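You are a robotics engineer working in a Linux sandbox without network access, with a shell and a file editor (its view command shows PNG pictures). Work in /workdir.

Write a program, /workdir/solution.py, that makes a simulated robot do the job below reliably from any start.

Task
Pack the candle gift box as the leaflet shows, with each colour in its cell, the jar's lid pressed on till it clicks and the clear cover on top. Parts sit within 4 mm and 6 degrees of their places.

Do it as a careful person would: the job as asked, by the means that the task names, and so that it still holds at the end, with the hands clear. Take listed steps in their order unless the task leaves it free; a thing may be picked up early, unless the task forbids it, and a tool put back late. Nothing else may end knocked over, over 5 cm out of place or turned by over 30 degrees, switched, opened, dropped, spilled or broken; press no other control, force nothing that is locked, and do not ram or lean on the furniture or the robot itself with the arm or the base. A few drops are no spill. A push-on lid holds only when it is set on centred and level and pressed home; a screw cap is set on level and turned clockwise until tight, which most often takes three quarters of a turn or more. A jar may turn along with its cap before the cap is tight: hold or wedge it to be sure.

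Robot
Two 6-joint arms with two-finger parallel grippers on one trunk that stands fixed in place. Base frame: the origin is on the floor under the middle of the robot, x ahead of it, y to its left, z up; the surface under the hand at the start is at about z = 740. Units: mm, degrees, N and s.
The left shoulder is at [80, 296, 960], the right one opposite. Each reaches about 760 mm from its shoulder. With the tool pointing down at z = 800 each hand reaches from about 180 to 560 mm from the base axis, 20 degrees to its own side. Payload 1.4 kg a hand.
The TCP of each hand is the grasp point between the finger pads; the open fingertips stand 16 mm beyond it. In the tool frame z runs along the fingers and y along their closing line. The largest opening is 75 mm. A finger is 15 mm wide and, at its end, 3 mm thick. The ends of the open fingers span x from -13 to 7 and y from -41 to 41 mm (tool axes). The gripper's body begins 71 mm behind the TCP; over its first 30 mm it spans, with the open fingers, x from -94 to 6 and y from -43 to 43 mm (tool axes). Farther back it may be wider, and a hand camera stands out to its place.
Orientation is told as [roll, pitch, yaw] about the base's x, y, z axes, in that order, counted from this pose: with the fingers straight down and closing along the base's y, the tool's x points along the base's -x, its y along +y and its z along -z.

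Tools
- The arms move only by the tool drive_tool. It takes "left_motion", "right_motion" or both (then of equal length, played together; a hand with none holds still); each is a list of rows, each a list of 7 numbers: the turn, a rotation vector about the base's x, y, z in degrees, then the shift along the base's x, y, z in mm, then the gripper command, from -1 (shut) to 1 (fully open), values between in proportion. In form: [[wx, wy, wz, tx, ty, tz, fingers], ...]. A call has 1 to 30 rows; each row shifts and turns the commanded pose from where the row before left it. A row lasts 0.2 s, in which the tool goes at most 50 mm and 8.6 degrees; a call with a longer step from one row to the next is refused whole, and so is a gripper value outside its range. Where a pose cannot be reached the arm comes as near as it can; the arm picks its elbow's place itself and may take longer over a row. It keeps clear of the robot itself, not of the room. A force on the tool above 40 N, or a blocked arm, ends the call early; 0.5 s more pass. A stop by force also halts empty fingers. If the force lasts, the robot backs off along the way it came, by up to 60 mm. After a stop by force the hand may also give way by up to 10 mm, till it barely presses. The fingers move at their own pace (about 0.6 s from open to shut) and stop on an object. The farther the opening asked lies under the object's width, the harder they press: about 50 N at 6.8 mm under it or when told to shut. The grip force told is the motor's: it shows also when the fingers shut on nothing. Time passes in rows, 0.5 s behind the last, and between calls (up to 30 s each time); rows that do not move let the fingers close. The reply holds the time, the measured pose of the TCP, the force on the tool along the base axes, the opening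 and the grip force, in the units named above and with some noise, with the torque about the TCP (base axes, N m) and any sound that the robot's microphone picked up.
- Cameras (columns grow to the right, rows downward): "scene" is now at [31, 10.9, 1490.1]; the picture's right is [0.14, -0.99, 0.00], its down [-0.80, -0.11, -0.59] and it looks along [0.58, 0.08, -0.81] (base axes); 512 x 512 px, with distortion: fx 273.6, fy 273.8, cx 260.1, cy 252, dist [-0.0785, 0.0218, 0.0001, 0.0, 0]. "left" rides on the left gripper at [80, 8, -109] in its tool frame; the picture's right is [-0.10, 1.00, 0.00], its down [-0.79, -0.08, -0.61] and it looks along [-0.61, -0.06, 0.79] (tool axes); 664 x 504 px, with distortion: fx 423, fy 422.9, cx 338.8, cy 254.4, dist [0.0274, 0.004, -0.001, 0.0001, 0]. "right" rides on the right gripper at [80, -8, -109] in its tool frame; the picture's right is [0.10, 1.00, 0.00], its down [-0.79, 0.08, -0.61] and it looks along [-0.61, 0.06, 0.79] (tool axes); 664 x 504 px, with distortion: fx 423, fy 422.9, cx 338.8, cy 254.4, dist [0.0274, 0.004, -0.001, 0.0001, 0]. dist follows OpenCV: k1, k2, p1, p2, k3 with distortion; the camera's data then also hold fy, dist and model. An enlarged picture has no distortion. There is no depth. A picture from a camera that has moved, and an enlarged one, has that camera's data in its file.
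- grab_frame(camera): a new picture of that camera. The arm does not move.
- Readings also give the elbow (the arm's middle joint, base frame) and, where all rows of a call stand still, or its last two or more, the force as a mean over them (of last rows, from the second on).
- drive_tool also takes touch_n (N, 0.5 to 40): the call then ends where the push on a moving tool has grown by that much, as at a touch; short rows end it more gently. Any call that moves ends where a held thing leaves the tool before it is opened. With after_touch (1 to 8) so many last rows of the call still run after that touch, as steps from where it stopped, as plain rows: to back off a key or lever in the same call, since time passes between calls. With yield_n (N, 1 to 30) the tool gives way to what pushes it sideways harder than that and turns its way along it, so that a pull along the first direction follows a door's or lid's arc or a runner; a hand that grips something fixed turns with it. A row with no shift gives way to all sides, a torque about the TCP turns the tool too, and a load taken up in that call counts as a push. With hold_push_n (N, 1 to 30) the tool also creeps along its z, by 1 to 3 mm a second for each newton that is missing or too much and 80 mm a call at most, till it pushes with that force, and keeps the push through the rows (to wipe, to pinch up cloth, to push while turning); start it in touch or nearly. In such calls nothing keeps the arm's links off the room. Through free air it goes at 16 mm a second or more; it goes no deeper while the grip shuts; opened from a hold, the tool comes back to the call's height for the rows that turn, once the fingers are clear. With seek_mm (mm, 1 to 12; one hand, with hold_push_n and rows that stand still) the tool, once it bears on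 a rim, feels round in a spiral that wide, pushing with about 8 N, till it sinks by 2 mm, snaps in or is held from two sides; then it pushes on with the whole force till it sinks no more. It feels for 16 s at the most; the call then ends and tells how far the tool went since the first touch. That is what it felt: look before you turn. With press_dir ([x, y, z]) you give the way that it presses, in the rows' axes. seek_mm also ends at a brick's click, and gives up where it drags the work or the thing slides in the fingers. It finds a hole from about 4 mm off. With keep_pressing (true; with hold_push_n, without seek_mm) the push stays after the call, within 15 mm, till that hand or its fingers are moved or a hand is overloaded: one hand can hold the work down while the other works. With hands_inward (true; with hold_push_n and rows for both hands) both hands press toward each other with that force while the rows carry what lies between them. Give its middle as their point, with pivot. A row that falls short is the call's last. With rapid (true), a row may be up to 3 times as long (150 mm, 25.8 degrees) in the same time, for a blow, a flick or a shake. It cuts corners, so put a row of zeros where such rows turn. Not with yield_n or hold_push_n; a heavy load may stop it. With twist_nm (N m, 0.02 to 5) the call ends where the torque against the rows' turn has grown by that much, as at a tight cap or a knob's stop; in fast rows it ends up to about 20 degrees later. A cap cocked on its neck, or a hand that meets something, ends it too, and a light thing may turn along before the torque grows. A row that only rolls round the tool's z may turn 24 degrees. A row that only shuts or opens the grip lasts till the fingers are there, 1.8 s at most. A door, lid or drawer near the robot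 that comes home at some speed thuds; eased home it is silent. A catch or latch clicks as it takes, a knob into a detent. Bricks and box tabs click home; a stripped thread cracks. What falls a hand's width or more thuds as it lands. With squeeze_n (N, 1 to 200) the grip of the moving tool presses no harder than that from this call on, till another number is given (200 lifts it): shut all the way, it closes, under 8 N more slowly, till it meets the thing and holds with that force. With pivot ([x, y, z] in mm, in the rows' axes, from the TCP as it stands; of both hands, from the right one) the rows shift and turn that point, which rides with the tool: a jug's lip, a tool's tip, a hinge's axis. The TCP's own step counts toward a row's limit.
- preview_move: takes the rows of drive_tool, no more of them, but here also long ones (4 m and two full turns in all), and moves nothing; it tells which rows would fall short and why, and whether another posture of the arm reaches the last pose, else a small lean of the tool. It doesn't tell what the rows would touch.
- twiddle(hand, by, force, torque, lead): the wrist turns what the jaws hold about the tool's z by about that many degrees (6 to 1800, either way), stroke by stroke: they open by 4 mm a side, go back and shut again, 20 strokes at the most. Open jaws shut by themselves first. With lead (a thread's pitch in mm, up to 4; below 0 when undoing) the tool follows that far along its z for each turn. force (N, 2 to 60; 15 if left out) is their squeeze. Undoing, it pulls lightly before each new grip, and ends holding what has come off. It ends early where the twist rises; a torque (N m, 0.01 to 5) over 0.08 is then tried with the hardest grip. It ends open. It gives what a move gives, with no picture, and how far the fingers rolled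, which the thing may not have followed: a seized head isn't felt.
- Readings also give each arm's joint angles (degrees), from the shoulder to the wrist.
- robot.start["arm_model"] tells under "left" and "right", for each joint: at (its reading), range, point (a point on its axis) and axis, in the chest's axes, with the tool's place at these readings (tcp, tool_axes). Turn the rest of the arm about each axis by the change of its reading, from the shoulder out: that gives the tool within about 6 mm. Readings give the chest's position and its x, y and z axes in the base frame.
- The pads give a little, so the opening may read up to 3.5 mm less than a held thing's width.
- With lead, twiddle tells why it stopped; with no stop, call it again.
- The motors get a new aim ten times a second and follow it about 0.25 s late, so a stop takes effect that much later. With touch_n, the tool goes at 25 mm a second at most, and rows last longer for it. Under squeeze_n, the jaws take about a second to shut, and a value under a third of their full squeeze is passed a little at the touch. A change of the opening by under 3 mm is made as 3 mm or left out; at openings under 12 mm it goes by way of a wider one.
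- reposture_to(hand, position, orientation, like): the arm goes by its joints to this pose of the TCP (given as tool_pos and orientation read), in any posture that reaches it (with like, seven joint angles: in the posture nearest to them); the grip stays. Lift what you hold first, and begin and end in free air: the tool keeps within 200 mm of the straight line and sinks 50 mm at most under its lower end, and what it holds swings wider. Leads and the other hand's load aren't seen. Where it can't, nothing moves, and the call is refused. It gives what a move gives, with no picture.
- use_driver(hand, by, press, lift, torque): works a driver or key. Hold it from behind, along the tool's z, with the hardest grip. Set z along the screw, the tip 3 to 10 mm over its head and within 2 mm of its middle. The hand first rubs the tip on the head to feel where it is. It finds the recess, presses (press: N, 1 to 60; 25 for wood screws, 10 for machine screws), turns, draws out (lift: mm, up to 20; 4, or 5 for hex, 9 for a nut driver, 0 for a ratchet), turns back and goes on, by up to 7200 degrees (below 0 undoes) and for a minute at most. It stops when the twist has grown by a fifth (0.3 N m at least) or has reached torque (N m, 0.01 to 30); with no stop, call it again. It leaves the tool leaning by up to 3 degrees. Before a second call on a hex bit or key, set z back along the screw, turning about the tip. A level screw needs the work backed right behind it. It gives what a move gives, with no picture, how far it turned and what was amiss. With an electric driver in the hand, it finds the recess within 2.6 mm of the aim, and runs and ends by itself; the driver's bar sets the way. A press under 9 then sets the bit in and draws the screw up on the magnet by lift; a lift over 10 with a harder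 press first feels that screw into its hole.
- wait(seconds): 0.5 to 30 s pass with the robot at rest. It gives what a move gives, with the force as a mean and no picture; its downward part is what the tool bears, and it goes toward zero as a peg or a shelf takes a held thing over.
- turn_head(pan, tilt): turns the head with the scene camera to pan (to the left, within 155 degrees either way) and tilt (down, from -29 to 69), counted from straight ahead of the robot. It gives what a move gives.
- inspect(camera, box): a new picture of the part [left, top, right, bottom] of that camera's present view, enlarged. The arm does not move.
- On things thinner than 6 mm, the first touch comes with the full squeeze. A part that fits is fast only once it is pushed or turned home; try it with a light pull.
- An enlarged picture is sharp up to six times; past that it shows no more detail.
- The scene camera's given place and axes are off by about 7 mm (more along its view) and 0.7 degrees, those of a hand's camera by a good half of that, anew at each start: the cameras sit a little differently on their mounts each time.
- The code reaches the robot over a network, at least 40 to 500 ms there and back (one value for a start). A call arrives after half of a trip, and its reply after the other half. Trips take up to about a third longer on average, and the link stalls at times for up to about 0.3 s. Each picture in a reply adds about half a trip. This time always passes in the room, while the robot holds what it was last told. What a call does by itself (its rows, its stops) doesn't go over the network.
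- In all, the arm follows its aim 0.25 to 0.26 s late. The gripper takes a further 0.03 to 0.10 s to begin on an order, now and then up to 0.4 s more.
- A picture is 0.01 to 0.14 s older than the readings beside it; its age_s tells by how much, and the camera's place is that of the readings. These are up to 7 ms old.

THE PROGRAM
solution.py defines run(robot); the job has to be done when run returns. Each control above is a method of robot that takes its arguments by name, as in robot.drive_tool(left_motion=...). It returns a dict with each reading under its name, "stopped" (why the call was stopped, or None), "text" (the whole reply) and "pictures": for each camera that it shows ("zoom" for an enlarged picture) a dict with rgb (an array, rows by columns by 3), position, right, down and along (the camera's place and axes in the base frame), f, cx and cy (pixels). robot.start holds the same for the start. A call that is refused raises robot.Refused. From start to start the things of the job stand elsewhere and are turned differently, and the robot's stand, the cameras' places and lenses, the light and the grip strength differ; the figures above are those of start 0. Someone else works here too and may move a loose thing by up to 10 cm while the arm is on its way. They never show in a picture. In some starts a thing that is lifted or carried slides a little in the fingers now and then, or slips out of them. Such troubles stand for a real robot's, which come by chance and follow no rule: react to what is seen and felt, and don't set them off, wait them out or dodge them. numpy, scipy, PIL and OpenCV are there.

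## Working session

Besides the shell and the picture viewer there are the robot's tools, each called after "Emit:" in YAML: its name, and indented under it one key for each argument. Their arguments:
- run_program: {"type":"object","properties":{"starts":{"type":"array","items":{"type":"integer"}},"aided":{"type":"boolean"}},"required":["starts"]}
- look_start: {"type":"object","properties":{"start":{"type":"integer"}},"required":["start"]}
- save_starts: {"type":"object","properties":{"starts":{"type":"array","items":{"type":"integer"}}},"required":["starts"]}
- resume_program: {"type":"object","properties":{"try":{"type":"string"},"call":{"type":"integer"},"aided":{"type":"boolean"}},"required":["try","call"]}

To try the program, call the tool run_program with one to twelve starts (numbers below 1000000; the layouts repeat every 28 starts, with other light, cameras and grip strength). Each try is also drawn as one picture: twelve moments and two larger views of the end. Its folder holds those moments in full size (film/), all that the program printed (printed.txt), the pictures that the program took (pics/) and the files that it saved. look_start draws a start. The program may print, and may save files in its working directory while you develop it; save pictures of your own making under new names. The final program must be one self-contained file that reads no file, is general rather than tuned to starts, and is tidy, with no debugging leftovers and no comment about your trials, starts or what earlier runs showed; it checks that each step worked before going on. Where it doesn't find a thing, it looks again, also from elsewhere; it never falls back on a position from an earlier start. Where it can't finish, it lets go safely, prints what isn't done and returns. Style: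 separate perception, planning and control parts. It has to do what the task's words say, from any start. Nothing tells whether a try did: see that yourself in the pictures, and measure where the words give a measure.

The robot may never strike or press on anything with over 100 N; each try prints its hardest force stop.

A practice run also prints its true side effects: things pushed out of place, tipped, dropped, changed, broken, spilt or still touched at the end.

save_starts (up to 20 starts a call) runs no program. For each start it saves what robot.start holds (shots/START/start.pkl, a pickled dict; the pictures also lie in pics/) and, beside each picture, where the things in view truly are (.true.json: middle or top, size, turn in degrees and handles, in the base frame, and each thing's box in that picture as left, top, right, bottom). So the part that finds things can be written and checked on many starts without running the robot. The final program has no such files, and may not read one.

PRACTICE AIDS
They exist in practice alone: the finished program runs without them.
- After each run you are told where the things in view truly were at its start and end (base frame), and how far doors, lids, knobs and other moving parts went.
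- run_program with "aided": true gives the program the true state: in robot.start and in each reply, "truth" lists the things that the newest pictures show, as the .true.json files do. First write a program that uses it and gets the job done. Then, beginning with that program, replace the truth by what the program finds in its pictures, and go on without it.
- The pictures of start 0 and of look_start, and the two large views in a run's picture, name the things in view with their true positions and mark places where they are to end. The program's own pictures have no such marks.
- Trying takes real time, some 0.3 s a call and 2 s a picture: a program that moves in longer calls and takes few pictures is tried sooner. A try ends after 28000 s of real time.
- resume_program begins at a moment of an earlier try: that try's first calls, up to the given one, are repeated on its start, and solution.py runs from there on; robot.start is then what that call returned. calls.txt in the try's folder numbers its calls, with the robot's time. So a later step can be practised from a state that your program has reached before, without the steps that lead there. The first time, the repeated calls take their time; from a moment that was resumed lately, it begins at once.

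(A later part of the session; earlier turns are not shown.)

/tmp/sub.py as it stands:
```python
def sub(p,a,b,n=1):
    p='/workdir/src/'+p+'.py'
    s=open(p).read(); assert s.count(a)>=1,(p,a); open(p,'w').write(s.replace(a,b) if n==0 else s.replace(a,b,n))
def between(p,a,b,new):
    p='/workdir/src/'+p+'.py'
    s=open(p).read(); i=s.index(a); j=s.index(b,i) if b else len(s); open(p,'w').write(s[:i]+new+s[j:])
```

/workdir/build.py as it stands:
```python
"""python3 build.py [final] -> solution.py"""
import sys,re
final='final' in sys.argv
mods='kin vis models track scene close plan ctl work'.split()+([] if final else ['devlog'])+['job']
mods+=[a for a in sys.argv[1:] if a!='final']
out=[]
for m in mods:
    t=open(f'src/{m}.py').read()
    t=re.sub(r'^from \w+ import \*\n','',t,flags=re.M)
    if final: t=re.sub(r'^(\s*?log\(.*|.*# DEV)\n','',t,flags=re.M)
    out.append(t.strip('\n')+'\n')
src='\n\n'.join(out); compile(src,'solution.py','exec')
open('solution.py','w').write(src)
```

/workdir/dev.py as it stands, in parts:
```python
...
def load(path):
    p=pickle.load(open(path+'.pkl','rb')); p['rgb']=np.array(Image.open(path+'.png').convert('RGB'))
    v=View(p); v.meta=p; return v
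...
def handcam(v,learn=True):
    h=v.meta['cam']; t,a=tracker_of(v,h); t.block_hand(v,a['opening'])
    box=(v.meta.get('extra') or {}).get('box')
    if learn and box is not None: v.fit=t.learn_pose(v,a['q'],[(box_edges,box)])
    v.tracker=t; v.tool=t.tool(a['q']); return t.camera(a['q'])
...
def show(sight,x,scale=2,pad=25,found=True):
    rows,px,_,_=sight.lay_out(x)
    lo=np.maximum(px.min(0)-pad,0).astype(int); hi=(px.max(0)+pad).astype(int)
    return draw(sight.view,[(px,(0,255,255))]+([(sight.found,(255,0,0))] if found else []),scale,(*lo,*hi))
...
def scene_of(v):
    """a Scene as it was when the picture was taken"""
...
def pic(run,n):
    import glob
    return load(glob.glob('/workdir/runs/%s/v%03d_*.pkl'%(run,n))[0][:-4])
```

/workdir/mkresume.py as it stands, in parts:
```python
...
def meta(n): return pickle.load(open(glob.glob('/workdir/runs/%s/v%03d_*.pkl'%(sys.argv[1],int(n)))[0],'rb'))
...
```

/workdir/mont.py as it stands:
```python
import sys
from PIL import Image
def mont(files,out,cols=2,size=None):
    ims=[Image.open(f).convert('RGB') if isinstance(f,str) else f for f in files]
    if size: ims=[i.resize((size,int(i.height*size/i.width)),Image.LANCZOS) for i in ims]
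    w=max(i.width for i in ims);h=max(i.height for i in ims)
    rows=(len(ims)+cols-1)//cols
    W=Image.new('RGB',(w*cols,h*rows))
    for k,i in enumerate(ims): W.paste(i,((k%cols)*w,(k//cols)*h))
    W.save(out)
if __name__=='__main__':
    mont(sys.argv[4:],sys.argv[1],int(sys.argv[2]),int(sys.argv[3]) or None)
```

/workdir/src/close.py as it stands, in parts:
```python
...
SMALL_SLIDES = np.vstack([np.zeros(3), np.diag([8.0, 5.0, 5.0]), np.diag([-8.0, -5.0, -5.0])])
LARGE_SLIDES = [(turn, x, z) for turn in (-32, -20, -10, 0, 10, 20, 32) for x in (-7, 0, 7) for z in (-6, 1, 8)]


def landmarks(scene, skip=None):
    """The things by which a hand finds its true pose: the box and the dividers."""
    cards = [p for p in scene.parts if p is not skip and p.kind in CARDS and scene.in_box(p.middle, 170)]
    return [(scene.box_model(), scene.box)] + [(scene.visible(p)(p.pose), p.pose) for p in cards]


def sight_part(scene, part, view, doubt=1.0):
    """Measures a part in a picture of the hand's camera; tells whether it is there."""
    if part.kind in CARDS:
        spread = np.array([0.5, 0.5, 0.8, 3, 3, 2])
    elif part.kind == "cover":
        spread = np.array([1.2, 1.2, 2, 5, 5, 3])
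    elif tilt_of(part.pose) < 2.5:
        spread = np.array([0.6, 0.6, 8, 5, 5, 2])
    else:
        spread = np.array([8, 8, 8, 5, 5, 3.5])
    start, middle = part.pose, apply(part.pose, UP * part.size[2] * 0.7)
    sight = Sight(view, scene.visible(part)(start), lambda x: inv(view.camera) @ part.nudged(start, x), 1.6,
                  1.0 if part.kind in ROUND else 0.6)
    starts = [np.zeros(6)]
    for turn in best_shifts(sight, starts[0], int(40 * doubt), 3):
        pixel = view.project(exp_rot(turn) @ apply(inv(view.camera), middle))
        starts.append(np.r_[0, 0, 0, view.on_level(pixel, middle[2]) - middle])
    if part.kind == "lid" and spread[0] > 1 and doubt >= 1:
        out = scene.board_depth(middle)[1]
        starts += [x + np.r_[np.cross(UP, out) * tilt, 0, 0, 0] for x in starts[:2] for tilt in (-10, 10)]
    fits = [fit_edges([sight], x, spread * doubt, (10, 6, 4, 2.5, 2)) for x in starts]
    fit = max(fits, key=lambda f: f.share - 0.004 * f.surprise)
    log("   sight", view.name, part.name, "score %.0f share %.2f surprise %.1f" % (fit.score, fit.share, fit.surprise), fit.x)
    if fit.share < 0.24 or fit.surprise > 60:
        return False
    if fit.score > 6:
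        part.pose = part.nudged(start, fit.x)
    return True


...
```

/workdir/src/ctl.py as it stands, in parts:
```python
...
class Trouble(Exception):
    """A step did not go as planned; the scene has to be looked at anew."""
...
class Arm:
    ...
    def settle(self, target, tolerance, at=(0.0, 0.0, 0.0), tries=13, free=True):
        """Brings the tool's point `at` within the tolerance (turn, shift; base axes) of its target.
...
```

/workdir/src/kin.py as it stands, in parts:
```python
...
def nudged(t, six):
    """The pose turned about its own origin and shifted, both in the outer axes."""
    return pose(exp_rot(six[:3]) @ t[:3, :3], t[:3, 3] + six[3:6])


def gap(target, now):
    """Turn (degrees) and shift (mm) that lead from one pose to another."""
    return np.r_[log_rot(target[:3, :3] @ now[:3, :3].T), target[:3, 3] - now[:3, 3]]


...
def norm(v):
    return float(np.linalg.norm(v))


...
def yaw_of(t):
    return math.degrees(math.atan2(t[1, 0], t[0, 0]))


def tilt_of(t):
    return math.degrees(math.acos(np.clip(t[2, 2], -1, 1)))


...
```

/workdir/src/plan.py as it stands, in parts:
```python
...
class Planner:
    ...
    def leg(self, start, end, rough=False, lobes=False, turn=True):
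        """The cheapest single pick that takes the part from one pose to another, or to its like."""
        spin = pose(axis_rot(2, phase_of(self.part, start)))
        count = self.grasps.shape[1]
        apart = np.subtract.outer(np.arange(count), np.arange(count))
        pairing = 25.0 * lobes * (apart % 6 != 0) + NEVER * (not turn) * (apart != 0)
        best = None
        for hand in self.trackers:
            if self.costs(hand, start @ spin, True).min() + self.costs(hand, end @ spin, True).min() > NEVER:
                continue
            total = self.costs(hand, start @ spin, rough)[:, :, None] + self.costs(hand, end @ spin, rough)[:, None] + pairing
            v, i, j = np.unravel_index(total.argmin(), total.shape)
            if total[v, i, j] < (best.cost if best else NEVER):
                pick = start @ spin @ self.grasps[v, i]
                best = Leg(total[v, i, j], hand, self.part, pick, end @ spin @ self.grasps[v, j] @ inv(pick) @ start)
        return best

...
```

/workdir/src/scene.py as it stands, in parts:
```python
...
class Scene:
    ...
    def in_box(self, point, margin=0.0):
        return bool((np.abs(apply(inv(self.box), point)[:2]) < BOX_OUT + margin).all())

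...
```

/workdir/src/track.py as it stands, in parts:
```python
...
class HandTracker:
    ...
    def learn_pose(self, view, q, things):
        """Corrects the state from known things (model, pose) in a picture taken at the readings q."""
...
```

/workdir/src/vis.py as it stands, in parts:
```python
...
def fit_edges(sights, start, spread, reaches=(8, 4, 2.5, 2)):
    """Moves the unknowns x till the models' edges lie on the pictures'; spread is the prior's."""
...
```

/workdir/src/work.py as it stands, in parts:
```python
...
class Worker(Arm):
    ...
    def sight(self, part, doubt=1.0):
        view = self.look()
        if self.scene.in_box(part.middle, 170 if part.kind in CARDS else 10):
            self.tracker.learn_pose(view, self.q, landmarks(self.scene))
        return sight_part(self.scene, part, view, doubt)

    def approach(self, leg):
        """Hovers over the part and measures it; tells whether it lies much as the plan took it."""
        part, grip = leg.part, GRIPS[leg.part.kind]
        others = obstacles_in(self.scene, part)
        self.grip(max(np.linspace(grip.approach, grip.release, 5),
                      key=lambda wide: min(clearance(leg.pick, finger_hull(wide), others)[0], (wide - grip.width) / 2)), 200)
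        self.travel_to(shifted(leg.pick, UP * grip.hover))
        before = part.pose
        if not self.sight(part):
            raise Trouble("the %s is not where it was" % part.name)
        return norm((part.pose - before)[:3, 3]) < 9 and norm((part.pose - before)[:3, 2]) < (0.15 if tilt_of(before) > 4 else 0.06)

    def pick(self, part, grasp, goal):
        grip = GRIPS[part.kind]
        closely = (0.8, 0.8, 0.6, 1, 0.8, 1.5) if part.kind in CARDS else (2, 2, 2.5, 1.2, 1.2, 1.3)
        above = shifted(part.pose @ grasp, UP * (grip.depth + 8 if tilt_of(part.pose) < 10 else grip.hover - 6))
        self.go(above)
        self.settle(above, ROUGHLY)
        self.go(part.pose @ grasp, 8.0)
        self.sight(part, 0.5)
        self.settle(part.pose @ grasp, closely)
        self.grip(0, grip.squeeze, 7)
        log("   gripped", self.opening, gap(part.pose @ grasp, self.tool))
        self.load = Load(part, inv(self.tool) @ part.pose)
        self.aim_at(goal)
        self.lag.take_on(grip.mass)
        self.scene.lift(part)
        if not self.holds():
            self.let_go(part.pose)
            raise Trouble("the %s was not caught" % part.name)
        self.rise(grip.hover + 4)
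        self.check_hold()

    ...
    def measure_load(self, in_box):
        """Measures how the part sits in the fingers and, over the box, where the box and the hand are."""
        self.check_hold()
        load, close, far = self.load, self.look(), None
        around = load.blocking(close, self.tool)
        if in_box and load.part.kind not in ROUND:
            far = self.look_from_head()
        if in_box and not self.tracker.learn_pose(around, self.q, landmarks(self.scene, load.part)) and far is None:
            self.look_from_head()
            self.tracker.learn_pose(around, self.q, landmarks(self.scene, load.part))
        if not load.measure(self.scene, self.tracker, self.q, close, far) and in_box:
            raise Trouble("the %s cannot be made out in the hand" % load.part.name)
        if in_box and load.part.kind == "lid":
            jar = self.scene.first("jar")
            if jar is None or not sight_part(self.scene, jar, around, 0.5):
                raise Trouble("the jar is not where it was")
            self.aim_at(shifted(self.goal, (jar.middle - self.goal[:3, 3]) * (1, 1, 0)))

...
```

```bash
cd /workdir; sed -n 427,512p runs/030_start50/log.txt | grep -v "step\|travel" | cut -c1-150; echo; grep -n "TROUBLE the lid" -B22 runs/030_start45/log.txt | grep -v "step\|travel" | cut -c1-170;  grep -n "TROUBLE the lid" -B16 runs/030_start50/log.txt | grep -v "step\|travel" | cut -c1-170; grep -n "not caught" -B12 runs/030_start52/log.txt | grep -v "step\|travel" | cut -c1-170
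```

```text
LEG 480 pink tulip right cost 12 [ 478.12 -212.97  776.  ] -> [500.45  60.56 754.  ] [ 0.42 -0.01 -0.91]
   sight v100 pink tulip score 103 share 0.72 surprise 2.2 [-0.17  0.27 -0.01 -3.05 -2.7  -2.28]
      settle 1 [-0.22  0.62 -0.06 -1.47 -0.37  1.47]
   sight v101 pink tulip score 83 share 0.59 surprise 0.1 [-0.03  0.05 -0.46 -0.31 -0.03 -0.04]
      settle 0 [-0.13  0.28 -0.53 -0.46 -0.59 -0.9 ]
   gripped 41.8 [-0.1   0.3  -0.52 -0.76 -0.4  -1.1 ]
   rise [-0.14  0.42  0.13 -1.31  0.32 46.28]
   learn v102 True blur 5.8 score 361 share 0.73 surprise 1.4 [ 0.15 -0.09  0.04 -0.1   1.14  0.33]
   load v102 None score 63 share 0.51 surprise 0.2 [ 0.52  0.66 -0.07 -0.18 -0.03 -0.42]
      settle 1 [-0.23 -0.39  0.72 -0.47  0.7   0.62]
      settle 1 [-0.1  -0.11  0.18  0.14  0.36  2.07]
   learn v103 True blur 5.0 score 199 share 0.63 surprise 1.3 [-0.12 -0.01 -0.04  0.24 -0.38 -0.7 ]
   load v103 None score 52 share 0.45 surprise 0.0 [-0.06 -0.19  0.03 -0.1  -0.03  0.12]
      settle 5 [-0.29  0.2   0.06  0.74  0.14  1.23]
   lower 0
   push [-0. -0. -1.] 0.0 [-0.15  0.04  0.04 -0.8  -1.03 -3.09] [-1.9  0.2 -1.2]
   push [-0. -0. -1.] 3.1 [-0.38  0.38  0.08 -2.26 -1.51  0.34] [-1.3 -1.1 -0.5]
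      settle 3 [-0.37  0.28  0.06 -2.22 -0.99  0.84]
   rise [-0.26  0.3   0.    0.71  0.22 34.43]
   box v104 score 405 share 0.83 [-0.01  0.   -0.01]
SURVEY 14 box [439.67 119.82] -1.19
      pink tulip [ 65.43 -55.04   5.02] tilt 0.0 yaw 90.0 share 0.74
LEG 627 pink tulip right cost 16 [503.93  63.43 781.02] -> [500.45  60.55 754.  ] [ 0.34  0.39 -0.86]
   learn v107 True blur 5.8 score 232 share 0.74 surprise 0.3 [ 0.1  -0.1  -0.02  0.37  0.07  0.46]
   sight v107 pink tulip score 81 share 0.57 surprise 0.2 [ 0.1   0.13 -0.6  -1.01 -0.58  0.64]
      settle 0 [ 0.27 -0.27  0.02 -0.45  1.42  1.72]
   learn v108 True blur 5.0 score 192 share 0.74 surprise 1.3 [-0.03 -0.15 -0.07  0.7  -0.28  0.4 ]
   sight v108 pink tulip score 54 share 0.43 surprise 0.1 [-0.03  0.03  0.69  0.1   0.24 -0.25]
      settle 6 [-0.15 -0.29  0.59  0.19  0.17  1.22]
   gripped 41.8 [-0.1  -0.24  0.54  0.1   0.17  1.31]
STOP stopped in row 8 (right hand): the held thing left the tool; the commanded pose is now the measured one [] [38.18 50.55 61.67 36.41 82.39 -5.15]
TROUBLE the right hand was stopped: stopped in row 8 (right hand): the held thing left the tool; the commanded pose is now the measured one
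TROUBLE the pink tulip slipped out
   box v109 score 409 share 0.82 [ 0.    0.   -0.09]
SURVEY 14 box [439.67 119.73] -1.19
      pink tulip [ 61.03 -51.2    4.99] tilt 0.0 yaw 1.2 share 0.76
LEG 572 pink tulip left cost 22 [499.62  67.28 780.99] -> [500.45  60.46 754.  ] [ 0.05 -0.3  -0.95]
   learn v112 True blur 5.1 score 206 share 0.52 surprise 2.7 [ 0.27  0.21 -0.04 -0.37  0.62 -1.31]
   sight v112 pink tulip score 55 share 0.44 surprise 0.5 [-0.05  0.06 -5.04 -0.55  0.91  0.45]
      settle 1 [ 0.41  0.78 -0.24  0.48  0.53  3.18]
   learn v113 True blur 4.5 score 165 share 0.50 surprise 1.1 [ 0.12  0.    0.02  0.06  0.33 -0.62]
   sight v113 pink tulip score 41 share 0.36 surprise 0.1 [ 0.01  0.01  1.19  0.07  0.23 -0.09]
      settle 0 [ 0.03  0.25  1.12  0.56 -0.09 -0.14]
   gripped 42.2 [ 0.03  0.34  1.11  0.15 -0.19 -0.35]
   rise [-0.3  -0.3  -0.09 -0.21 -0.13 48.64]
   learn v114 True blur 5.2 score 128 share 0.44 surprise 2.8 [ 0.21  0.28 -0.17 -0.75  0.11 -1.12]
   load v114 None score 53 share 0.43 surprise 0.0 [ 0.03 -0.21  0.04 -0.03  0.01  0.09]
      settle 2 [ 0.12  0.66  0.39 -1.32 -0.08 -0.24]
      settle 1 [ 0.14  0.16 -0.33  0.24  0.87  0.55]
   learn v115 True blur 4.5 score 135 share 0.50 surprise 4.5 [ 0.23  0.    0.06  0.31  1.2  -0.44]
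   load v115 None score 41 share 0.33 surprise 0.1 [-0.44  0.13  0.16  0.12  0.08 -0.11]
      settle 2 [ 0.07  0.24 -0.02  0.1   0.39  0.97]
   lower 0
   push [-0. -0. -1.] 0.0 [ 0.33  0.72 -0.11 -2.7   1.51 -3.83] [ 1.6 -1.4  0.3]
   push [-0. -0. -1.] 3.8 [ 0.24  0.56  0.1  -1.29  1.07 -0.7 ] [-1.6  1.5  0.2]

268-   load v070 None score 110 share 0.59 surprise 0.2 [ 0.65  0.24 -0.27 -0.13  0.13 -0.15]
269-   sight v070 jar score 94 share 0.94 surprise 0.2 [ 0.03  0.03  0.03 -0.39 -0.38  0.39]
272-      settle 2 [ 0.43 -0.64 -0.44  1.51 -1.03  0.96]
275-      settle 2 [-0.46  0.71  0.01 -1.04 -0.76 -1.73]
276-   learn v071 True blur 4.9 score 519 share 0.75 surprise 1.5 [ 0.01  0.03 -0.04  0.59 -0.69 -0.36]
277-   load v071 None score 113 share 0.61 surprise 0.0 [ 0.08  0.07 -0.04  0.    0.03  0.01]
278-   sight v071 jar score 66 share 0.96 surprise 0.0 [ 0.    0.02  0.01 -0.16 -0.1   0.19]
282-      settle 3 [-0.29  0.4  -0.06  0.05 -0.4  -1.14]
283-   lower 7.5
284-   push [-0. -0. -1.] 0.0 [-0.55  0.68 -0.05 -2.37 -1.87 -4.16] [-4.6 -3.4 -0.1]
285-   push [-0. -0. -1.] 4.2 [-0.59  0.74  0.03 -2.05 -1.65  0.77] [-4.3 -2.6 -1.2]
287-      settle 1 [-0.32  0.31 -0.04 -0.05 -0.24  0.47]
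288-   push [-0. -0. -1.] 0.0 [-0.47  0.55  0.04 -1.98 -1.52 -5.95] [-4.2 -1.4 -0.2]
289-   push [-0. -0. -1.] 6.0 [-1.1   1.41  0.11 -6.32 -4.17 -5.59] [-4.1 -3.4  0.9]
290:TROUBLE the lid does not go into its place
313-      settle 11 [-0.15  0.16 -0.01 -0.17 -0.63  0.28]
314-   lower 7.5
315-   push [-0. -0. -1.] 0.0 [-0.53  0.55  0.   -2.08 -1.73 -3.96] [-1.6 -0.5 -0.7]
316-   push [-0. -0. -1.] 4.0 [-0.11  0.13 -0.01 -0.03 -0.18  5.34] [-2.2 -2.6 -0.1]
319-      settle 2 [-0.2   0.21 -0.01 -0.06 -0.05  1.94]
320-   push [-0. -0. -1.] 0.0 [-0.67  0.68  0.07 -3.18 -3.29 -6.89] [0.8 0.1 0.1]
321-   push [-0. -0. -1.] 6.0 [-2.03  1.83 -0.   -7.95 -9.03 -5.19] [-2.  -0.5  2.8]
322:TROUBLE the lid does not go into its place
574-      settle 13 [ -0.52  -0.09  -0.58  -0.71  -2.47 -11.4 ]
575-   gripped 0.0 [-0.3  -0.65 -0.49  0.3  -1.68 -4.3 ]
576-   rise [ 0.18  1.6   0.   -5.46  0.54 26.95]
577:TROUBLE the orange tulip was not caught
```

```bash
cd /workdir; cat runs/02[1237]_start*/log.txt runs/030_start*/log.txt | grep TROUBLE | sed 's/orange \|blue \|green \|pink //; s/row [0-9]*/row N/; s/left\|right/H/g' | cut -c1-110 | sort | uniq -c | sort -rn; grep -c "" /dev/null; for f in runs/02[01237]_start*/log.txt runs/030_start*/log.txt; do grep -H "held thing left" $f | grep STOP | cut -c1-75; done; cat src/devlog.py; sed -n 560,575p runs/030_start52/log.txt | cut -c1-200
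```

```text
     44 TROUBLE the part for the next place cannot be found or reached
     23 TROUBLE the H hand was stopped: stopped in row N (H hand): the held thing H the tool; the commanded pose is no
     21 TROUBLE the tulip is not where it was
     17 TROUBLE the tulip slipped out
     11 TROUBLE the cover is not where it was
     10 TROUBLE there is no place for the short divider
      9 TROUBLE the long divider cannot be made out in the hand
      8 TROUBLE there is no place for the tulip
      5 TROUBLE the long divider does not go into its place
      5 TROUBLE the lid does not go into its place
      5 TROUBLE the cover slipped out
      3 TROUBLE the tulip does not go into its place
      2 TROUBLE the lid is not where it was
      2 TROUBLE the jar is not where it was
      2 TROUBLE the cover does not go into its place
      2 TROUBLE the H hand was stopped: out of reach
      2 TROUBLE the H hand cannot make out where it is
      1 TROUBLE the tulip was not caught
      1 TROUBLE the tulip has shifted in the fingers
      1 TROUBLE the short divider has shifted in the fingers
      1 TROUBLE the short divider does not go into its place
      1 TROUBLE the lid cannot be measured
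      1 TROUBLE the leaflet's colours cannot be found
      1 TROUBLE the jar slipped out
      1 TROUBLE something is in the way of the tulip
0
runs/021_start1/log.txt:STOP stopped in row 7 (right hand): the held thing 
runs/021_start1/log.txt:STOP stopped in row 8 (right hand): the held thing 
runs/021_start1/log.txt:STOP stopped in row 10 (left hand): the held thing 
runs/021_start11/log.txt:STOP stopped in row 8 (right hand): the held thing
runs/021_start12/log.txt:STOP stopped in row 8 (right hand): the held thing
runs/021_start12/log.txt:STOP stopped in row 7 (right hand): the held thing
runs/021_start19/log.txt:STOP stopped in row 7 (left hand): the held thing 
runs/021_start2/log.txt:STOP stopped in row 8 (right hand): the held thing 
runs/022_start10/log.txt:STOP stopped in row 6 (right hand): the held thing
runs/022_start10/log.txt:STOP stopped in row 8 (left hand): the held thing 
runs/022_start11/log.txt:STOP stopped in row 9 (left hand): the held thing 
runs/022_start11/log.txt:STOP stopped in row 6 (left hand): the held thing 
runs/022_start12/log.txt:STOP stopped in row 6 (right hand): the held thing
runs/022_start13/log.txt:STOP stopped in row 7 (right hand): the held thing
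runs/022_start18/log.txt:STOP stopped in row 7 (left hand): the held thing 
runs/022_start7/log.txt:STOP stopped in row 9 (right hand): the held thing 
runs/022_start7/log.txt:STOP stopped in row 8 (right hand): the held thing 
runs/023_start47/log.txt:STOP stopped in row 8 (right hand): the held thing
runs/023_start47/log.txt:STOP stopped in row 8 (left hand): the held thing 
runs/027_start39/log.txt:STOP stopped in row 7 (left hand): the held thing 
runs/027_start42/log.txt:STOP stopped in row 6 (right hand): the held thing
runs/030_start46/log.txt:STOP stopped in row 7 (left hand): the held thing 
runs/030_start50/log.txt:STOP stopped in row 8 (right hand): the held thing
from work import *
import pickle, copy
from PIL import Image
np.set_printoptions(precision=2,suppress=True,linewidth=200)
class DEV:
    n=0; tag=''; arms={}; scene=None; truth=None; alltruth={}; last={}
    def report():
        sc=DEV.scene; tr=DEV.alltruth.get('survey')
        log('SURVEY',len(sc.parts),'box',sc.box[:2,3],'%.2f'%yaw_of(sc.box))
        for p in sc.parts:
            loc=inv(sc.box)@p.pose; key=id(p)
            if key not in DEV.last or norm(DEV.last[key]-loc[:3,3])>1 or p.share<ENOUGH[p.kind]+.07:
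                log('     ',p.name,loc[:3,3],'tilt %.1f yaw %.1f share %.2f'%(tilt_of(loc),yaw_of(loc),p.share))
            DEV.last[key]=loc[:3,3]
    def finish():
        pickle.dump(PLAYS,open('plays.pkl','wb'))
def dev_state():
    return {h:dict(q=a.q.copy(),x=a.tracker.x.copy(),cov=a.tracker.cov.copy(),opening=a.opening,aim=a.aim.copy(),clock=a.reply['clock'],
                   load=a.load and (a.load.part.kind,a.load.part.colour,a.load.held.copy())) for h,a in DEV.arms.items()}
def scene_state():
    s=DEV.scene
    return s and dict(box=s.box,board=s.board,leaflet=s.leaflet,error=s.error,balance=s.balance,scheme=s.scheme,stock=dict(s.stock),parts=[(p.kind,p.colour,p.pose.copy()) for p in s.parts])
def take_picture(robot,camera,box=None):
    r=robot.grab_frame(camera=camera) if box is None else robot.inspect(camera=camera,box=[int(v) for v in box])
    p=dict(list(r['pictures'].values())[0]); v=View(p)
    name='v%03d_%s%s_%s'%(DEV.n,camera[0],'' if box is None else 'z',DEV.tag); DEV.n+=1
    Image.fromarray(p.pop('rgb')).save(name+'.png',compress_level=1)
    p.update(cam=camera,box=box,truth=r.get('truth'),arms=dev_state(),scene=scene_state())
    pickle.dump(p,open(name+'.pkl','wb')); v.name=name[:4]
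    return v
LOG=open('log.txt','w',buffering=1)
def log(*a): print(*a,file=LOG)
PLAYS=[]
_play=Arm.play
def _logged_play(self,aims,**o):
    q0=self.q.copy(); a0=self.aim.copy()
    try: _play(self,aims,**o)
    finally:
        PLAYS.append(dict(hand=self.hand,q0=q0,aim0=a0,aims=np.atleast_2d(aims).copy(),q=self.q.copy(),lead=self.lag.x.copy(),F=self.force.copy(),clock=self.reply['clock'],tag=DEV.tag,w=self.opening,n=DEV.n))
        ex=[l for l in self.reply['text'].split('\n') if l.strip() and not l.startswith(('left','right','chest','clock','head','stops so'))]
        if ex: log('      TEXT',*ex)
Arm.play=_logged_play
   sight v135 orange tulip score 5 share 0.04 surprise 0.8 [ 0.02  0.   -0.16  0.53 -2.17  0.08]
        step [ 0.    1.58  0.   -1.48  0.35  0.  ] [ 0.09  0.06 -0.1  -0.01 -0.03 -0.03] [-0.16 -0.09 -0.16  1.71 -1.16 -8.78]
        step [-0.13  1.57  0.   -1.36  0.38  0.  ] [-0.08  0.    0.02 -0.05  0.    0.02] [-0.16 -0.06 -0.21  1.25 -1.75 -8.79]
        step [-0.05  1.56  0.   -1.33  0.38  0.  ] [-0.04  0.13 -0.24  0.2  -0.08 -0.03] [-0.16 -0.05 -0.17  1.21 -1.22 -8.73]
        step [ 0.    1.55  0.   -1.28  0.45  0.  ] [-0.04  0.11 -0.21  0.18 -0.03 -0.03] [-0.2  -0.09 -0.18  1.04 -1.14 -8.7 ]
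        step [ 0.    1.54  0.   -1.23  0.47  0.  ] [ 0.12  0.03 -0.05  0.04  0.02  0.02] [-0.22 -0.13 -0.17  0.9  -0.89 -8.7 ]
        step [-0.1   1.54  0.   -1.22  0.46  0.  ] [-0.05  0.01 -0.05  0.01  0.    0.04] [-0.21 -0.14 -0.21  0.78 -1.66 -8.69]
        step [ 0.    1.55  0.   -1.17  0.45  0.  ] [ 0.12  0.04 -0.04 -0.01 -0.02  0.02] [-0.21 -0.13 -0.18  0.64 -1.31 -8.77]
        step [-0.16  1.53  0.   -1.11  0.48  0.  ] [-0.15 -0.02  0.01 -0.02 -0.1  -0.04] [-0.22 -0.12 -0.22  0.4  -2.15 -8.69]
        step [ 0.    1.54  0.   -1.11  0.56  0.  ] [-0.01 -0.02  0.03 -0.07  0.   -0.01] [-0.26 -0.1  -0.19  0.41 -1.39 -8.76]
        step [ 0.    1.54  0.   -1.07  0.56  0.  ] [ 0.11  0.04 -0.06  0.01  0.02  0.01] [-0.26 -0.07 -0.19  0.31 -1.3  -8.78]
        step [-0.12  1.53  0.   -1.02  0.54  0.  ] [-0.01  0.05 -0.07  0.01 -0.   -0.01] [-0.25 -0.07 -0.23  0.06 -1.98 -8.77]
        step [-0.11  1.52  0.   -0.96  0.54  0.  ] [-0.03  0.06 -0.1   0.03 -0.02 -0.02] [-0.25 -0.07 -0.23 -0.11 -1.9  -8.7 ]
        step [-0.08  1.51  0.   -0.88  0.56  0.  ] [ 0.05  0.02 -0.05  0.01  0.    0.04] [-0.26 -0.06 -0.23 -0.36 -1.73 -8.69]
      settle 13 [ -0.52  -0.09  -0.58  -0.71  -2.47 -11.4 ]
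   gripped 0.0 [-0.3  -0.65 -0.49  0.3  -1.68 -4.3 ]
```

```bash
cd /workdir; sed -n 552,560p runs/030_start52/log.txt | cut -c1-200; sed -n 577,584p runs/030_start52/log.txt | cut -c1-200; python3 mont.py /tmp/m.png 3 520 runs/030_start52/v13{4,5,7}_*.png; cat runs/02[237]_start*/log.txt runs/030_start*/log.txt | grep -A30 "^LEG" | awk '/^LEG/{n=0} /sight/{n++; if(n==2 && $0 !~ /jar score.*xx/){for(i=1;i<=NF;i++) if($i=="share"){s=$(i+1); sc=$(i-1)}; if(s<0.3) print}}' | cut -c1-90 | sort -k3 | head -50
```

```text
   travel right lack -8.4 35
   box v131 score 395 share 0.82 [-0. -0.  0.]
SURVEY 14 box [484.22 -38.66] -0.52
      green tulip [-62.03  -0.11   5.  ] tilt 0.0 yaw 90.0 share 0.79
LEG 751 orange tulip right cost 8 [ 514.89 -341.28  775.99] -> [421.7 -96.1 754. ] [ 0.3  -0.06 -0.95]
   travel right lack -3.5 32
   sight v134 orange tulip score 97 share 0.67 surprise 0.5 [-0.03  0.05  0.59 -2.32 -2.74  0.04]
      settle 0 [ 0.04  0.01  0.11  1.11 -0.78  1.64]
   sight v135 orange tulip score 5 share 0.04 surprise 0.8 [ 0.02  0.   -0.16  0.53 -2.17  0.08]
TROUBLE the orange tulip was not caught
   rise [ 0.09  1.51 -0.04 -4.12  0.14 17.54]
   travel right lack -12.0 32
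   box v136 score 398 share 0.82 [0.   0.13 0.02]
SURVEY 14 box [484.35 -38.64] -0.52
      orange tulip [  64.33 -270.03   16.86] tilt 83.5 yaw -29.8 share 0.68
LEG 800 orange tulip right cost 54 [ 543.91 -335.97  768.89] -> [ 504.77 -314.14  749.  ] [ 0.17  0.64 -0.75]
   travel right lack -1.0 47
   sight v168 cover score 8 share 0.29 surprise 0.2 [-0.11 -0.01  0.   -0.03 -0.44 -0.49]
   sight v135 orange tulip score 5 share 0.04 surprise 0.8 [ 0.02  0.   -0.16  0.53 -2.17 
```

View /tmp/m.png

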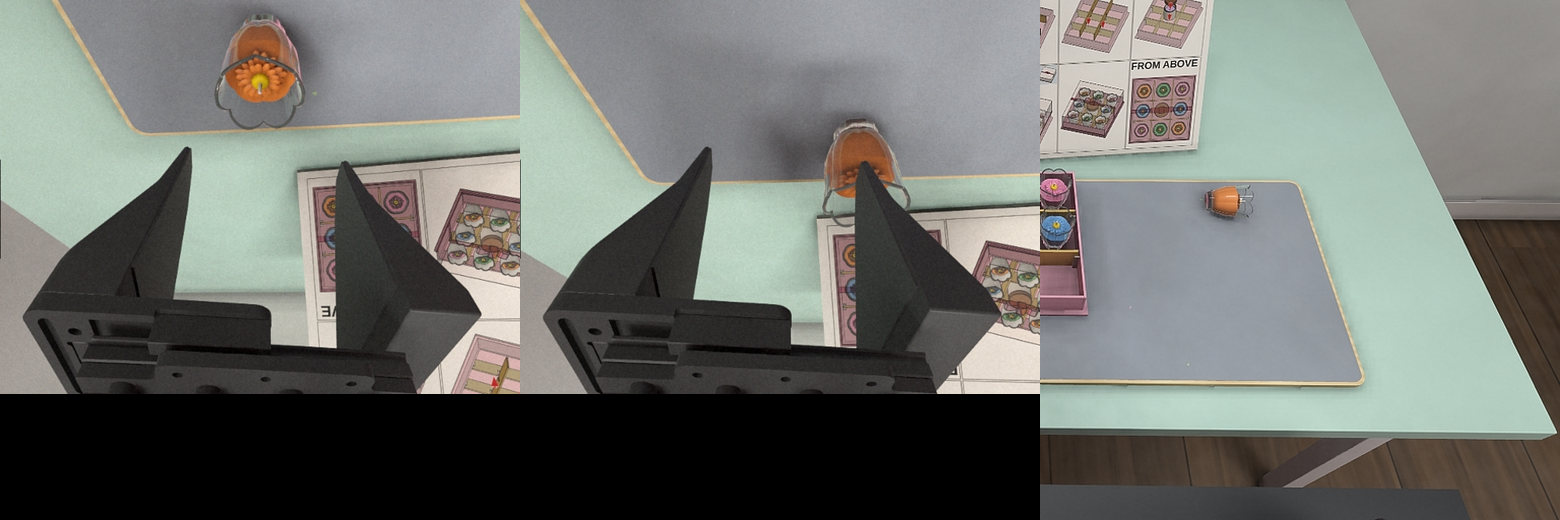

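```bash
cd /workdir; cat > /tmp/pl.py <<'EOF'
import pickle,numpy as np,sys
np.set_printoptions(precision=2,suppress=True,linewidth=200)
for run in sys.argv[1:]:
    P=[p for p in pickle.load(open('runs/%s/plays.pkl'%run,'rb')) if p['tag']=='lid_place']
    print(run)
    k=[i for i,p in enumerate(P) if p['n']==P[0]['n']+2]
    for p in P[k[0]:k[-1]+1][-9:]:
        print(len(p['aims']),'dq',p['q']-p['q0'],'lead',p['aims'][-2]-p['q'],'F',p['F'])
    print('q',p['q'],'lag',p['lead'])
EOF
python3 /tmp/pl.py 030_start45 030_start50 030_start46; python3 mont.py /tmp/m.png 3 520 $(ls runs/030_start45/*lid_place.png runs/030_start45/*lid_again.png | sed -n 2,4p) $(ls runs/030_start50/*lid_place.png runs/030_start50/*lid_again.png | sed -n 2,4p); grep -n "TROUBLE the lid" -A16 runs/030_start45/log.txt runs/030_start50/log.txt | grep "sight\|load" | cut -c1-160
```

```text
030_start45
2 dq [ 0.01  0.05 -0.07  0.42  0.03 -0.06] lead [ 0.84 -0.14 -0.68  1.13  0.75  0.01] F [-3.2 -2.5 -1.6]
2 dq [ 0.08 -0.02  0.01 -0.19  0.03  0.06] lead [ 0.78 -0.08 -0.76 -1.14 -0.07 -0.11] F [ 0.9 -0.9  0. ]
5 dq [-0.05  0.51 -0.09 -0.8  -0.07 -0.03] lead [-0.02  1.67 -1.67 -0.25  0.02 -0.01] F [-4.6 -3.4 -0.1]
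5 dq [ 0.    0.01  1.14 -1.21  0.03  0.08] lead [-0.02  1.86 -0.69  0.19 -0.01 -0.09] F [-4.3 -2.6 -1.2]
2 dq [-0.01 -0.06 -0.03  0.59 -0.06 -0.07] lead [-0.02 -0.03 -0.72  1.46  0.02  0.02] F [-1.3 -1.1 -1.1]
5 dq [-0.01  0.34 -0.58 -0.04  0.04  0.06] lead [-0.01  1.71 -1.32 -0.14 -0.   -0.1 ] F [-4.2 -1.4 -0.2]
8 dq [-0.05  0.08  0.12 -1.27  0.01  0.01] lead [ 0.03  1.95  0.86 -0.61 -0.01 -0.11] F [-4.1 -3.4  0.9]
8 dq [ 0.04 -0.11 -7.29  7.41  0.06 -0.06] lead [-0.07 -2.33 -0.15  0.17 -0.09  0.01] F [ 2.4  2.5 -0.3]
28 dq [-60.7  -78.86  31.46   9.44   4.88  -2.41] lead [-0.47 -0.7   1.3   0.22  0.27 -0.49] F [-0.8 -0.6 -1.3]
q [-23.99 -22.17  78.7   64.52  95.23   2.73] lag [ 0.04 -0.03  0.07 -0.66 -0.05 -0.03 -0.06  0.44  1.11  0.77  0.68  0.51  0.7 ]
030_start50
2 dq [-0.07 -0.01  0.01  0.    0.01  0.02] lead [-1.12 -0.21 -0.51  1.   -0.02  0.01] F [ 0.7 -0.9 -0.6]
5 dq [-0.07  0.04  0.59 -1.17  0.01 -0.06] lead [ 0.08  1.47  0.2  -0.46 -0.05  0.08] F [-1.6 -0.5 -0.7]
5 dq [ 0.03  0.54  0.98 -0.93 -0.01  0.04] lead [ 0.04  1.16 -0.28 -0.25 -0.03  0.04] F [-2.2 -2.6 -0.1]
2 dq [ 0.06 -0.21 -0.03  0.22 -0.01 -0.03] lead [-0.01 -3.2  -0.47  1.47 -0.01  0.06] F [ 1.6  1.7 -0.9]
2 dq [-0.07 -0.16 -0.02  0.09  0.01  0.02] lead [-0.76 -3.13 -0.48  1.31 -0.03  0.02] F [ 0.1  0.3 -0.2]
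4 dq [-0.    0.36 -1.03 -0.    0.06  0.06] lead [ 0.05  1.32 -0.43 -1.02 -0.09 -0.01] F [0.8 0.1 0.1]
8 dq [ 0.    0.05  0.83 -2.67 -0.09 -0.03] lead [0.04 1.65 0.95 0.59 0.   0.01] F [-2.  -0.5  2.8]
8 dq [ 0.07 -0.85 -6.33  7.48  0.05 -0.02] lead [-0.01 -2.22 -0.57  0.23 -0.07  0.05] F [ 1.7  1.4 -0.6]
31 dq [-71.2  -77.74  27.99  18.61   8.5    0.61] lead [-0.92 -0.62  1.11  0.35 -0.05 -0.3 ] F [-1.2  0.7  0.2]
q [-23.44 -22.3   79.13  64.21  95.61   3.32] lag [ 0.08  0.05  0.07 -0.34 -0.04  0.02  0.02  0.41  1.1   0.76  0.65  0.51  0.51]
030_start46
8 dq [-0.02  0.61  0.92 -0.75 -0.06 -0.02] lead [ 0.05  1.22  0.65 -0.83  0.02  0.02] F [-3.4 -5.  -0.7]
2 dq [ 0.03 -0.32 -0.19  0.59  0.01  0.02] lead [ 0.02 -3.15  0.07  0.89  0.01 -0.02] F [ 0.9  1.6 -1.1]
2 dq [ 0.01  0.02 -0.02 -0.09  0.    0.01] lead [-0.58 -0.23 -0.09 -1.17  0.02 -0.01] F [ 0.6  0.1 -0.3]
2 dq [ 0.01 -0.06  0.08 -0.33  0.    0.01] lead [-0.64 -0.15 -0.2  -0.84  0.01 -0.01] F [ 3.2  3.4 -0.5]
5 dq [ 0.01  0.43 -0.08 -0.11  0.01  0.  ] lead [-0.    1.22  1.05 -1.15 -0.   -0.05] F [-1.4 -1.2 -0.1]
4 dq [ 0.01  0.25 -0.08  0.32  0.06 -0.09] lead [0.05 2.98 1.95 1.08 0.09 0.07] F [-1.2 -2.5  5.9]
4 dq [-0.01  0.01  0.19 -0.2  -0.   -0.01] lead [0.05 4.51 2.63 1.92 0.15 0.06] F [ 0.3  0.4 12. ]
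4 dq [ 0.1   0.15  0.07 -0.12  0.    0.  ] lead [-0.05  5.88  3.44  2.68  0.2   0.05] F [ 0.3  0.8 15.6]
3 dq [-0.09 -0.39  0.12 -0.31 -0.09  0.03] lead [ 0.15  0.18 -0.23  0.26  0.1  -0.03] F [3.6 3.6 1.4]
q [47.58 59.67 51.31 45.38 88.58 -1.65] lag [0.07 0.06 0.05 0.04 0.06 0.03 0.   0.33 1.19 0.82 0.69 0.61 0.46]
runs/030_start45/log.txt-297-   load v075 None score 109 share 0.59 surprise 0.0 [-0.01 -0.01  0.01  0.03 -0.01 -0.04]
runs/030_start45/log.txt-298-   sight v075 jar score 93 share 0.95 surprise 0.3 [ 0.02  0.05  0.03 -0.34 -0.39  0.45]
runs/030_start45/log.txt-302-   load v076 None score 105 share 0.56 surprise 0.0 [ 0.   -0.07  0.   -0.05 -0.01  0.12]
runs/030_start45/log.txt-303-   sight v076 jar score 48 share 0.96 surprise 0.0 [ 0.01  0.02  0.01 -0.22 -0.13  0.15]
runs/030_start50/log.txt-330-   load v079 None score 125 share 0.69 surprise 0.0 [ 0.    0.07 -0.01 -0.08  0.02  0.16]
runs/030_start50/log.txt-331-   sight v079 jar score 95 share 0.91 surprise 0.5 [ 0.02  0.03  0.03 -0.3  -0.74  0.6 ]
runs/030_start50/log.txt-335-   load v080 None score 119 share 0.66 surprise 0.0 [ 0.05 -0.04  0.01  0.02 -0.04 -0.  ]
runs/030_start50/log.txt-336-   sight v080 jar score 63 share 0.93 surprise 0.0 [ 0.01  0.01  0.01 -0.11 -0.18  0.07]
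```

```bash
cd /workdir; grep -n "def fit_edges" -A48 src/vis.py
```

```text
214:def fit_edges(sights, start, spread, reaches=(8, 4, 2.5, 2)):
215-    """Moves the unknowns x till the models' edges lie on the pictures'; spread is the prior's."""
216-    x = np.array(start, float)
217-    spread = np.asarray(spread, float)
218-    prior = np.diag(spread ** -2.0) if spread.ndim == 1 else np.linalg.inv(spread)
219-
220-    def residual(at):
221-        return np.concatenate([s.residual(at) for s in sights])
222-
223-    for reach in reaches:
224-        for s in sights:
225-            s.match(x, reach)
226-        strength = np.concatenate([s.weight for s in sights])
227-        base = np.concatenate([s.weight / s.sigma ** 2 for s in sights])
228-        r = residual(x)
229-        slope = np.stack([(residual(x + 0.01 * e) - r) / 0.01 for e in np.eye(len(x))], 1)
230-        for scale in (0.6, 0.35, 0.25, 0.25):
231-            w = base / (1 + (r / (scale * reach)) ** 2) ** 2
232-            info = slope.T @ (slope * w[:, None])
233-            step = -np.linalg.solve(info + prior, slope.T @ (w * r) + prior @ x)
234-            x, r = x + step, r + slope @ step
235-    leeway = np.concatenate([np.full(len(s.weight), s.leeway) for s in sights])
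236-    return Fit(x, info, prior, float((strength * np.exp(-0.5 * (r / leeway) ** 2)).sum()), sum(s.tried for s in sights))
237-
238-
239-def best_shifts(sight, x, reach, count=4, turns=(0.0,)):
240-    """Turns of the camera (rotation vectors) that bring the model's outline onto the picture's."""
241-    view = sight.view
242-    rows, pixels, _, across = sight.lay_out(x)
243-    rows, pixels, across = (v[rows[:, 9] < ANY] for v in (rows, pixels, across))
244-    if len(rows) < 8:
245-        return []
246-    stride = max(1, int(reach / 20))
247-    steps = np.arange(-reach, reach + 1, stride)
248-    pad = int(reach + 60)
249-    slopes = {}
250-    for kind in np.unique(rows[:, 9]).astype(int):
251-        soft = cv2.GaussianBlur(view.soft @ LOOKS[kind, :3], (0, 0), 0.8 * stride)
252-        g = np.dstack([cv2.Sobel(soft, cv2.CV_32F, 1, 0), cv2.Sobel(soft, cv2.CV_32F, 0, 1)]) / 8
253-        g /= np.linalg.norm(g, axis=2, keepdims=True) + 0.02 / stride
254-        g[view.blocked] = 0
255-        slopes[kind] = np.pad(g, ((pad, pad), (pad, pad), (0, 0)))
256-    middle = pixels.mean(0)
257-    found = []
258-    for turn in turns:
259-        spin = axis_rot(2, turn)[:2, :2]
260-        at = np.rint((pixels - middle) @ spin.T + middle).astype(int) + pad + steps[0]
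261-        total = np.zeros((len(steps), len(steps)), np.float32)
262-        span = len(steps) * stride
```

```bash
cd /workdir; cat > /tmp/e6.py <<'EOF'
import sys; sys.path.insert(0,'/tmp')
from sub import *
sub('close','''    """Measures a part in a picture of the hand's camera; tells whether it is there."""''','''    """Measures a part in a picture of the hand's camera; gives the share of its edges that show."""''')
sub('close','''    fits = [fit_edges([sight], x, spread * doubt''','''    if part.kind == "tulip" and spread[0] < 1 and doubt >= 1 and scene.in_box(middle):
        # In a cell, the head camera does not show how the lobes are turned.
        spread[2] = 20
        starts += [x + np.r_[0, 0, turn, 0, 0, 0] for x in starts[:2] for turn in (-20, 20)]
    fits = [fit_edges([sight], x, spread * doubt''')
sub('close','''    if fit.share < 0.24 or fit.surprise > 60:
        return False
    if fit.score > 6:
        part.pose = part.nudged(start, fit.x)
    return True
''','''    if fit.surprise > 60:
        return 0.0
    if fit.share > SEEN and fit.score > 6:
        part.pose = part.nudged(start, fit.x)
    return fit.share
''')
sub('close','''LARGE_SLIDES = [''','''LARGE_SLIDES = [''')
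sub('close','''

def landmarks(''','''# The share of a part's edges at which it counts as seen.
SEEN = 0.24


def landmarks(''')
sub('work','''        if not self.sight(part):
            raise Trouble("the %s is not where it was" % part.name)
        return norm((part.pose - before)[:3, 3]) < 9 and norm((part.pose - before)[:3, 2]) < (0.15 if tilt_of(before) > 4 else 0.06)
''','''        if self.sight(part) < SEEN:
            raise Trouble("the %s is not where it was" % part.name)
        change, tipped = gap(part.pose, before), norm((part.pose - before)[:3, 2])
        return norm(change[3:]) < 9 and abs(change[2]) < 10 and tipped < (0.15 if tilt_of(before) > 4 else 0.06)
''')
sub('work','''        self.sight(part, 0.5)
        self.settle(part.pose @ grasp, closely)
''','''        if self.sight(part, 0.5) < SEEN / 2:
            raise Trouble("the %s is not between the fingers" % part.name)
        self.settle(part.pose @ grasp, closely)
''')
sub('work','if jar is None or not sight_part(self.scene, jar, around, 0.5):','if jar is None or sight_part(self.scene, jar, around, 0.5) < SEEN:')
sub('plan','pairing = 25.0 * lobes','pairing = 60.0 * lobes')
EOF
python3 /tmp/e6.py; cat > /tmp/s1.py <<'EOF'
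import sys; sys.path.insert(0,'/workdir')
import builtins; builtins.log=print
from dev import *
from job import *
for run,n in (('030_start50',112),('030_start50',107)):
    v=pic(run,n); v.name='v'; sc=scene_of(v); v.camera=handcam(v,False); t=v.tracker; q=v.meta['arms'][v.meta['cam']]['q']
    t.learn_pose(v,q,landmarks(sc))
    p=[p for p in sc.parts if p.colour=='pink' and sc.in_box(p.middle)][0]
    print(yaw_of(p.pose)); sight_part(sc,p,v); print(yaw_of(p.pose))
EOF
python3 /tmp/s1.py; cat runs/02[237]_start*/log.txt runs/030_start*/log.txt | grep "sight" | awk '{for(i=1;i<=NF;i++) if($i=="share"){s=$(i+1)}; if(s<0.33) print}' | cut -c1-75 | sort -k3 | awk '{$1="";$2="";print}' | sort | uniq -c | head -50
```

```text
-0.023633920198015117
32.78517238223324
88.77388383480086
88.13689904164697
      2   blue tulip score 0 share 0.00 surprise 0.0 [0. 0. 0. 0. 0. 0.
      1   blue tulip score 1 share 0.01 surprise 0.1 [0. 0. 0. 1.
      1   cover score 8 share 0.29 surprise 0.2 [-0.11 -0.01 0. -0.0
      1   green tulip score 0 share 0.00 surprise 0.0 [0. 0. 0. 0. 0. 0
      1   green tulip score 3 share 0.02 surprise 0.0 [-0. 0. -0.0
      1   green tulip score 32 share 0.30 surprise 1.7 [-0. -0.84 0.
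      1   green tulip score 6 share 0.04 surprise 0.5 [-0.02 0.02 0.3
      1   jar score 10 share 0.06 surprise 1.2 [-0.01 -0. -0. 2.69
      1   jar score 3 share 0.02 surprise 0.1 [-0. 0. -0. -0.86
      2   lid score 0 share 0.00 surprise 0.0 [0. 0. 0. 0. 0. 0.]
      1   lid score 36 share 0.32 surprise 0.2 [-0.01 0.01 0.05 -0.72
      1   orange tulip score 34 share 0.24 surprise 28.6 [ 0.07 -0.18
      1   orange tulip score 43 share 0.30 surprise 0.2 [-0.01 0.01 -0
      1   orange tulip score 5 share 0.04 surprise 0.8 [ 0.02 0. -0.
      1   pink tulip score 15 share 0.11 surprise 0.4 [-0.02 -0. 1.4
      1   pink tulip score 40 share 0.32 surprise 0.2 [-0. 0.03 -0.4
      1   pink tulip score 45 share 0.32 surprise 0.5 [ 0.04 -0. -0.8
```

```bash
cd /workdir; python3 build.py
```

```text
(no output)
```

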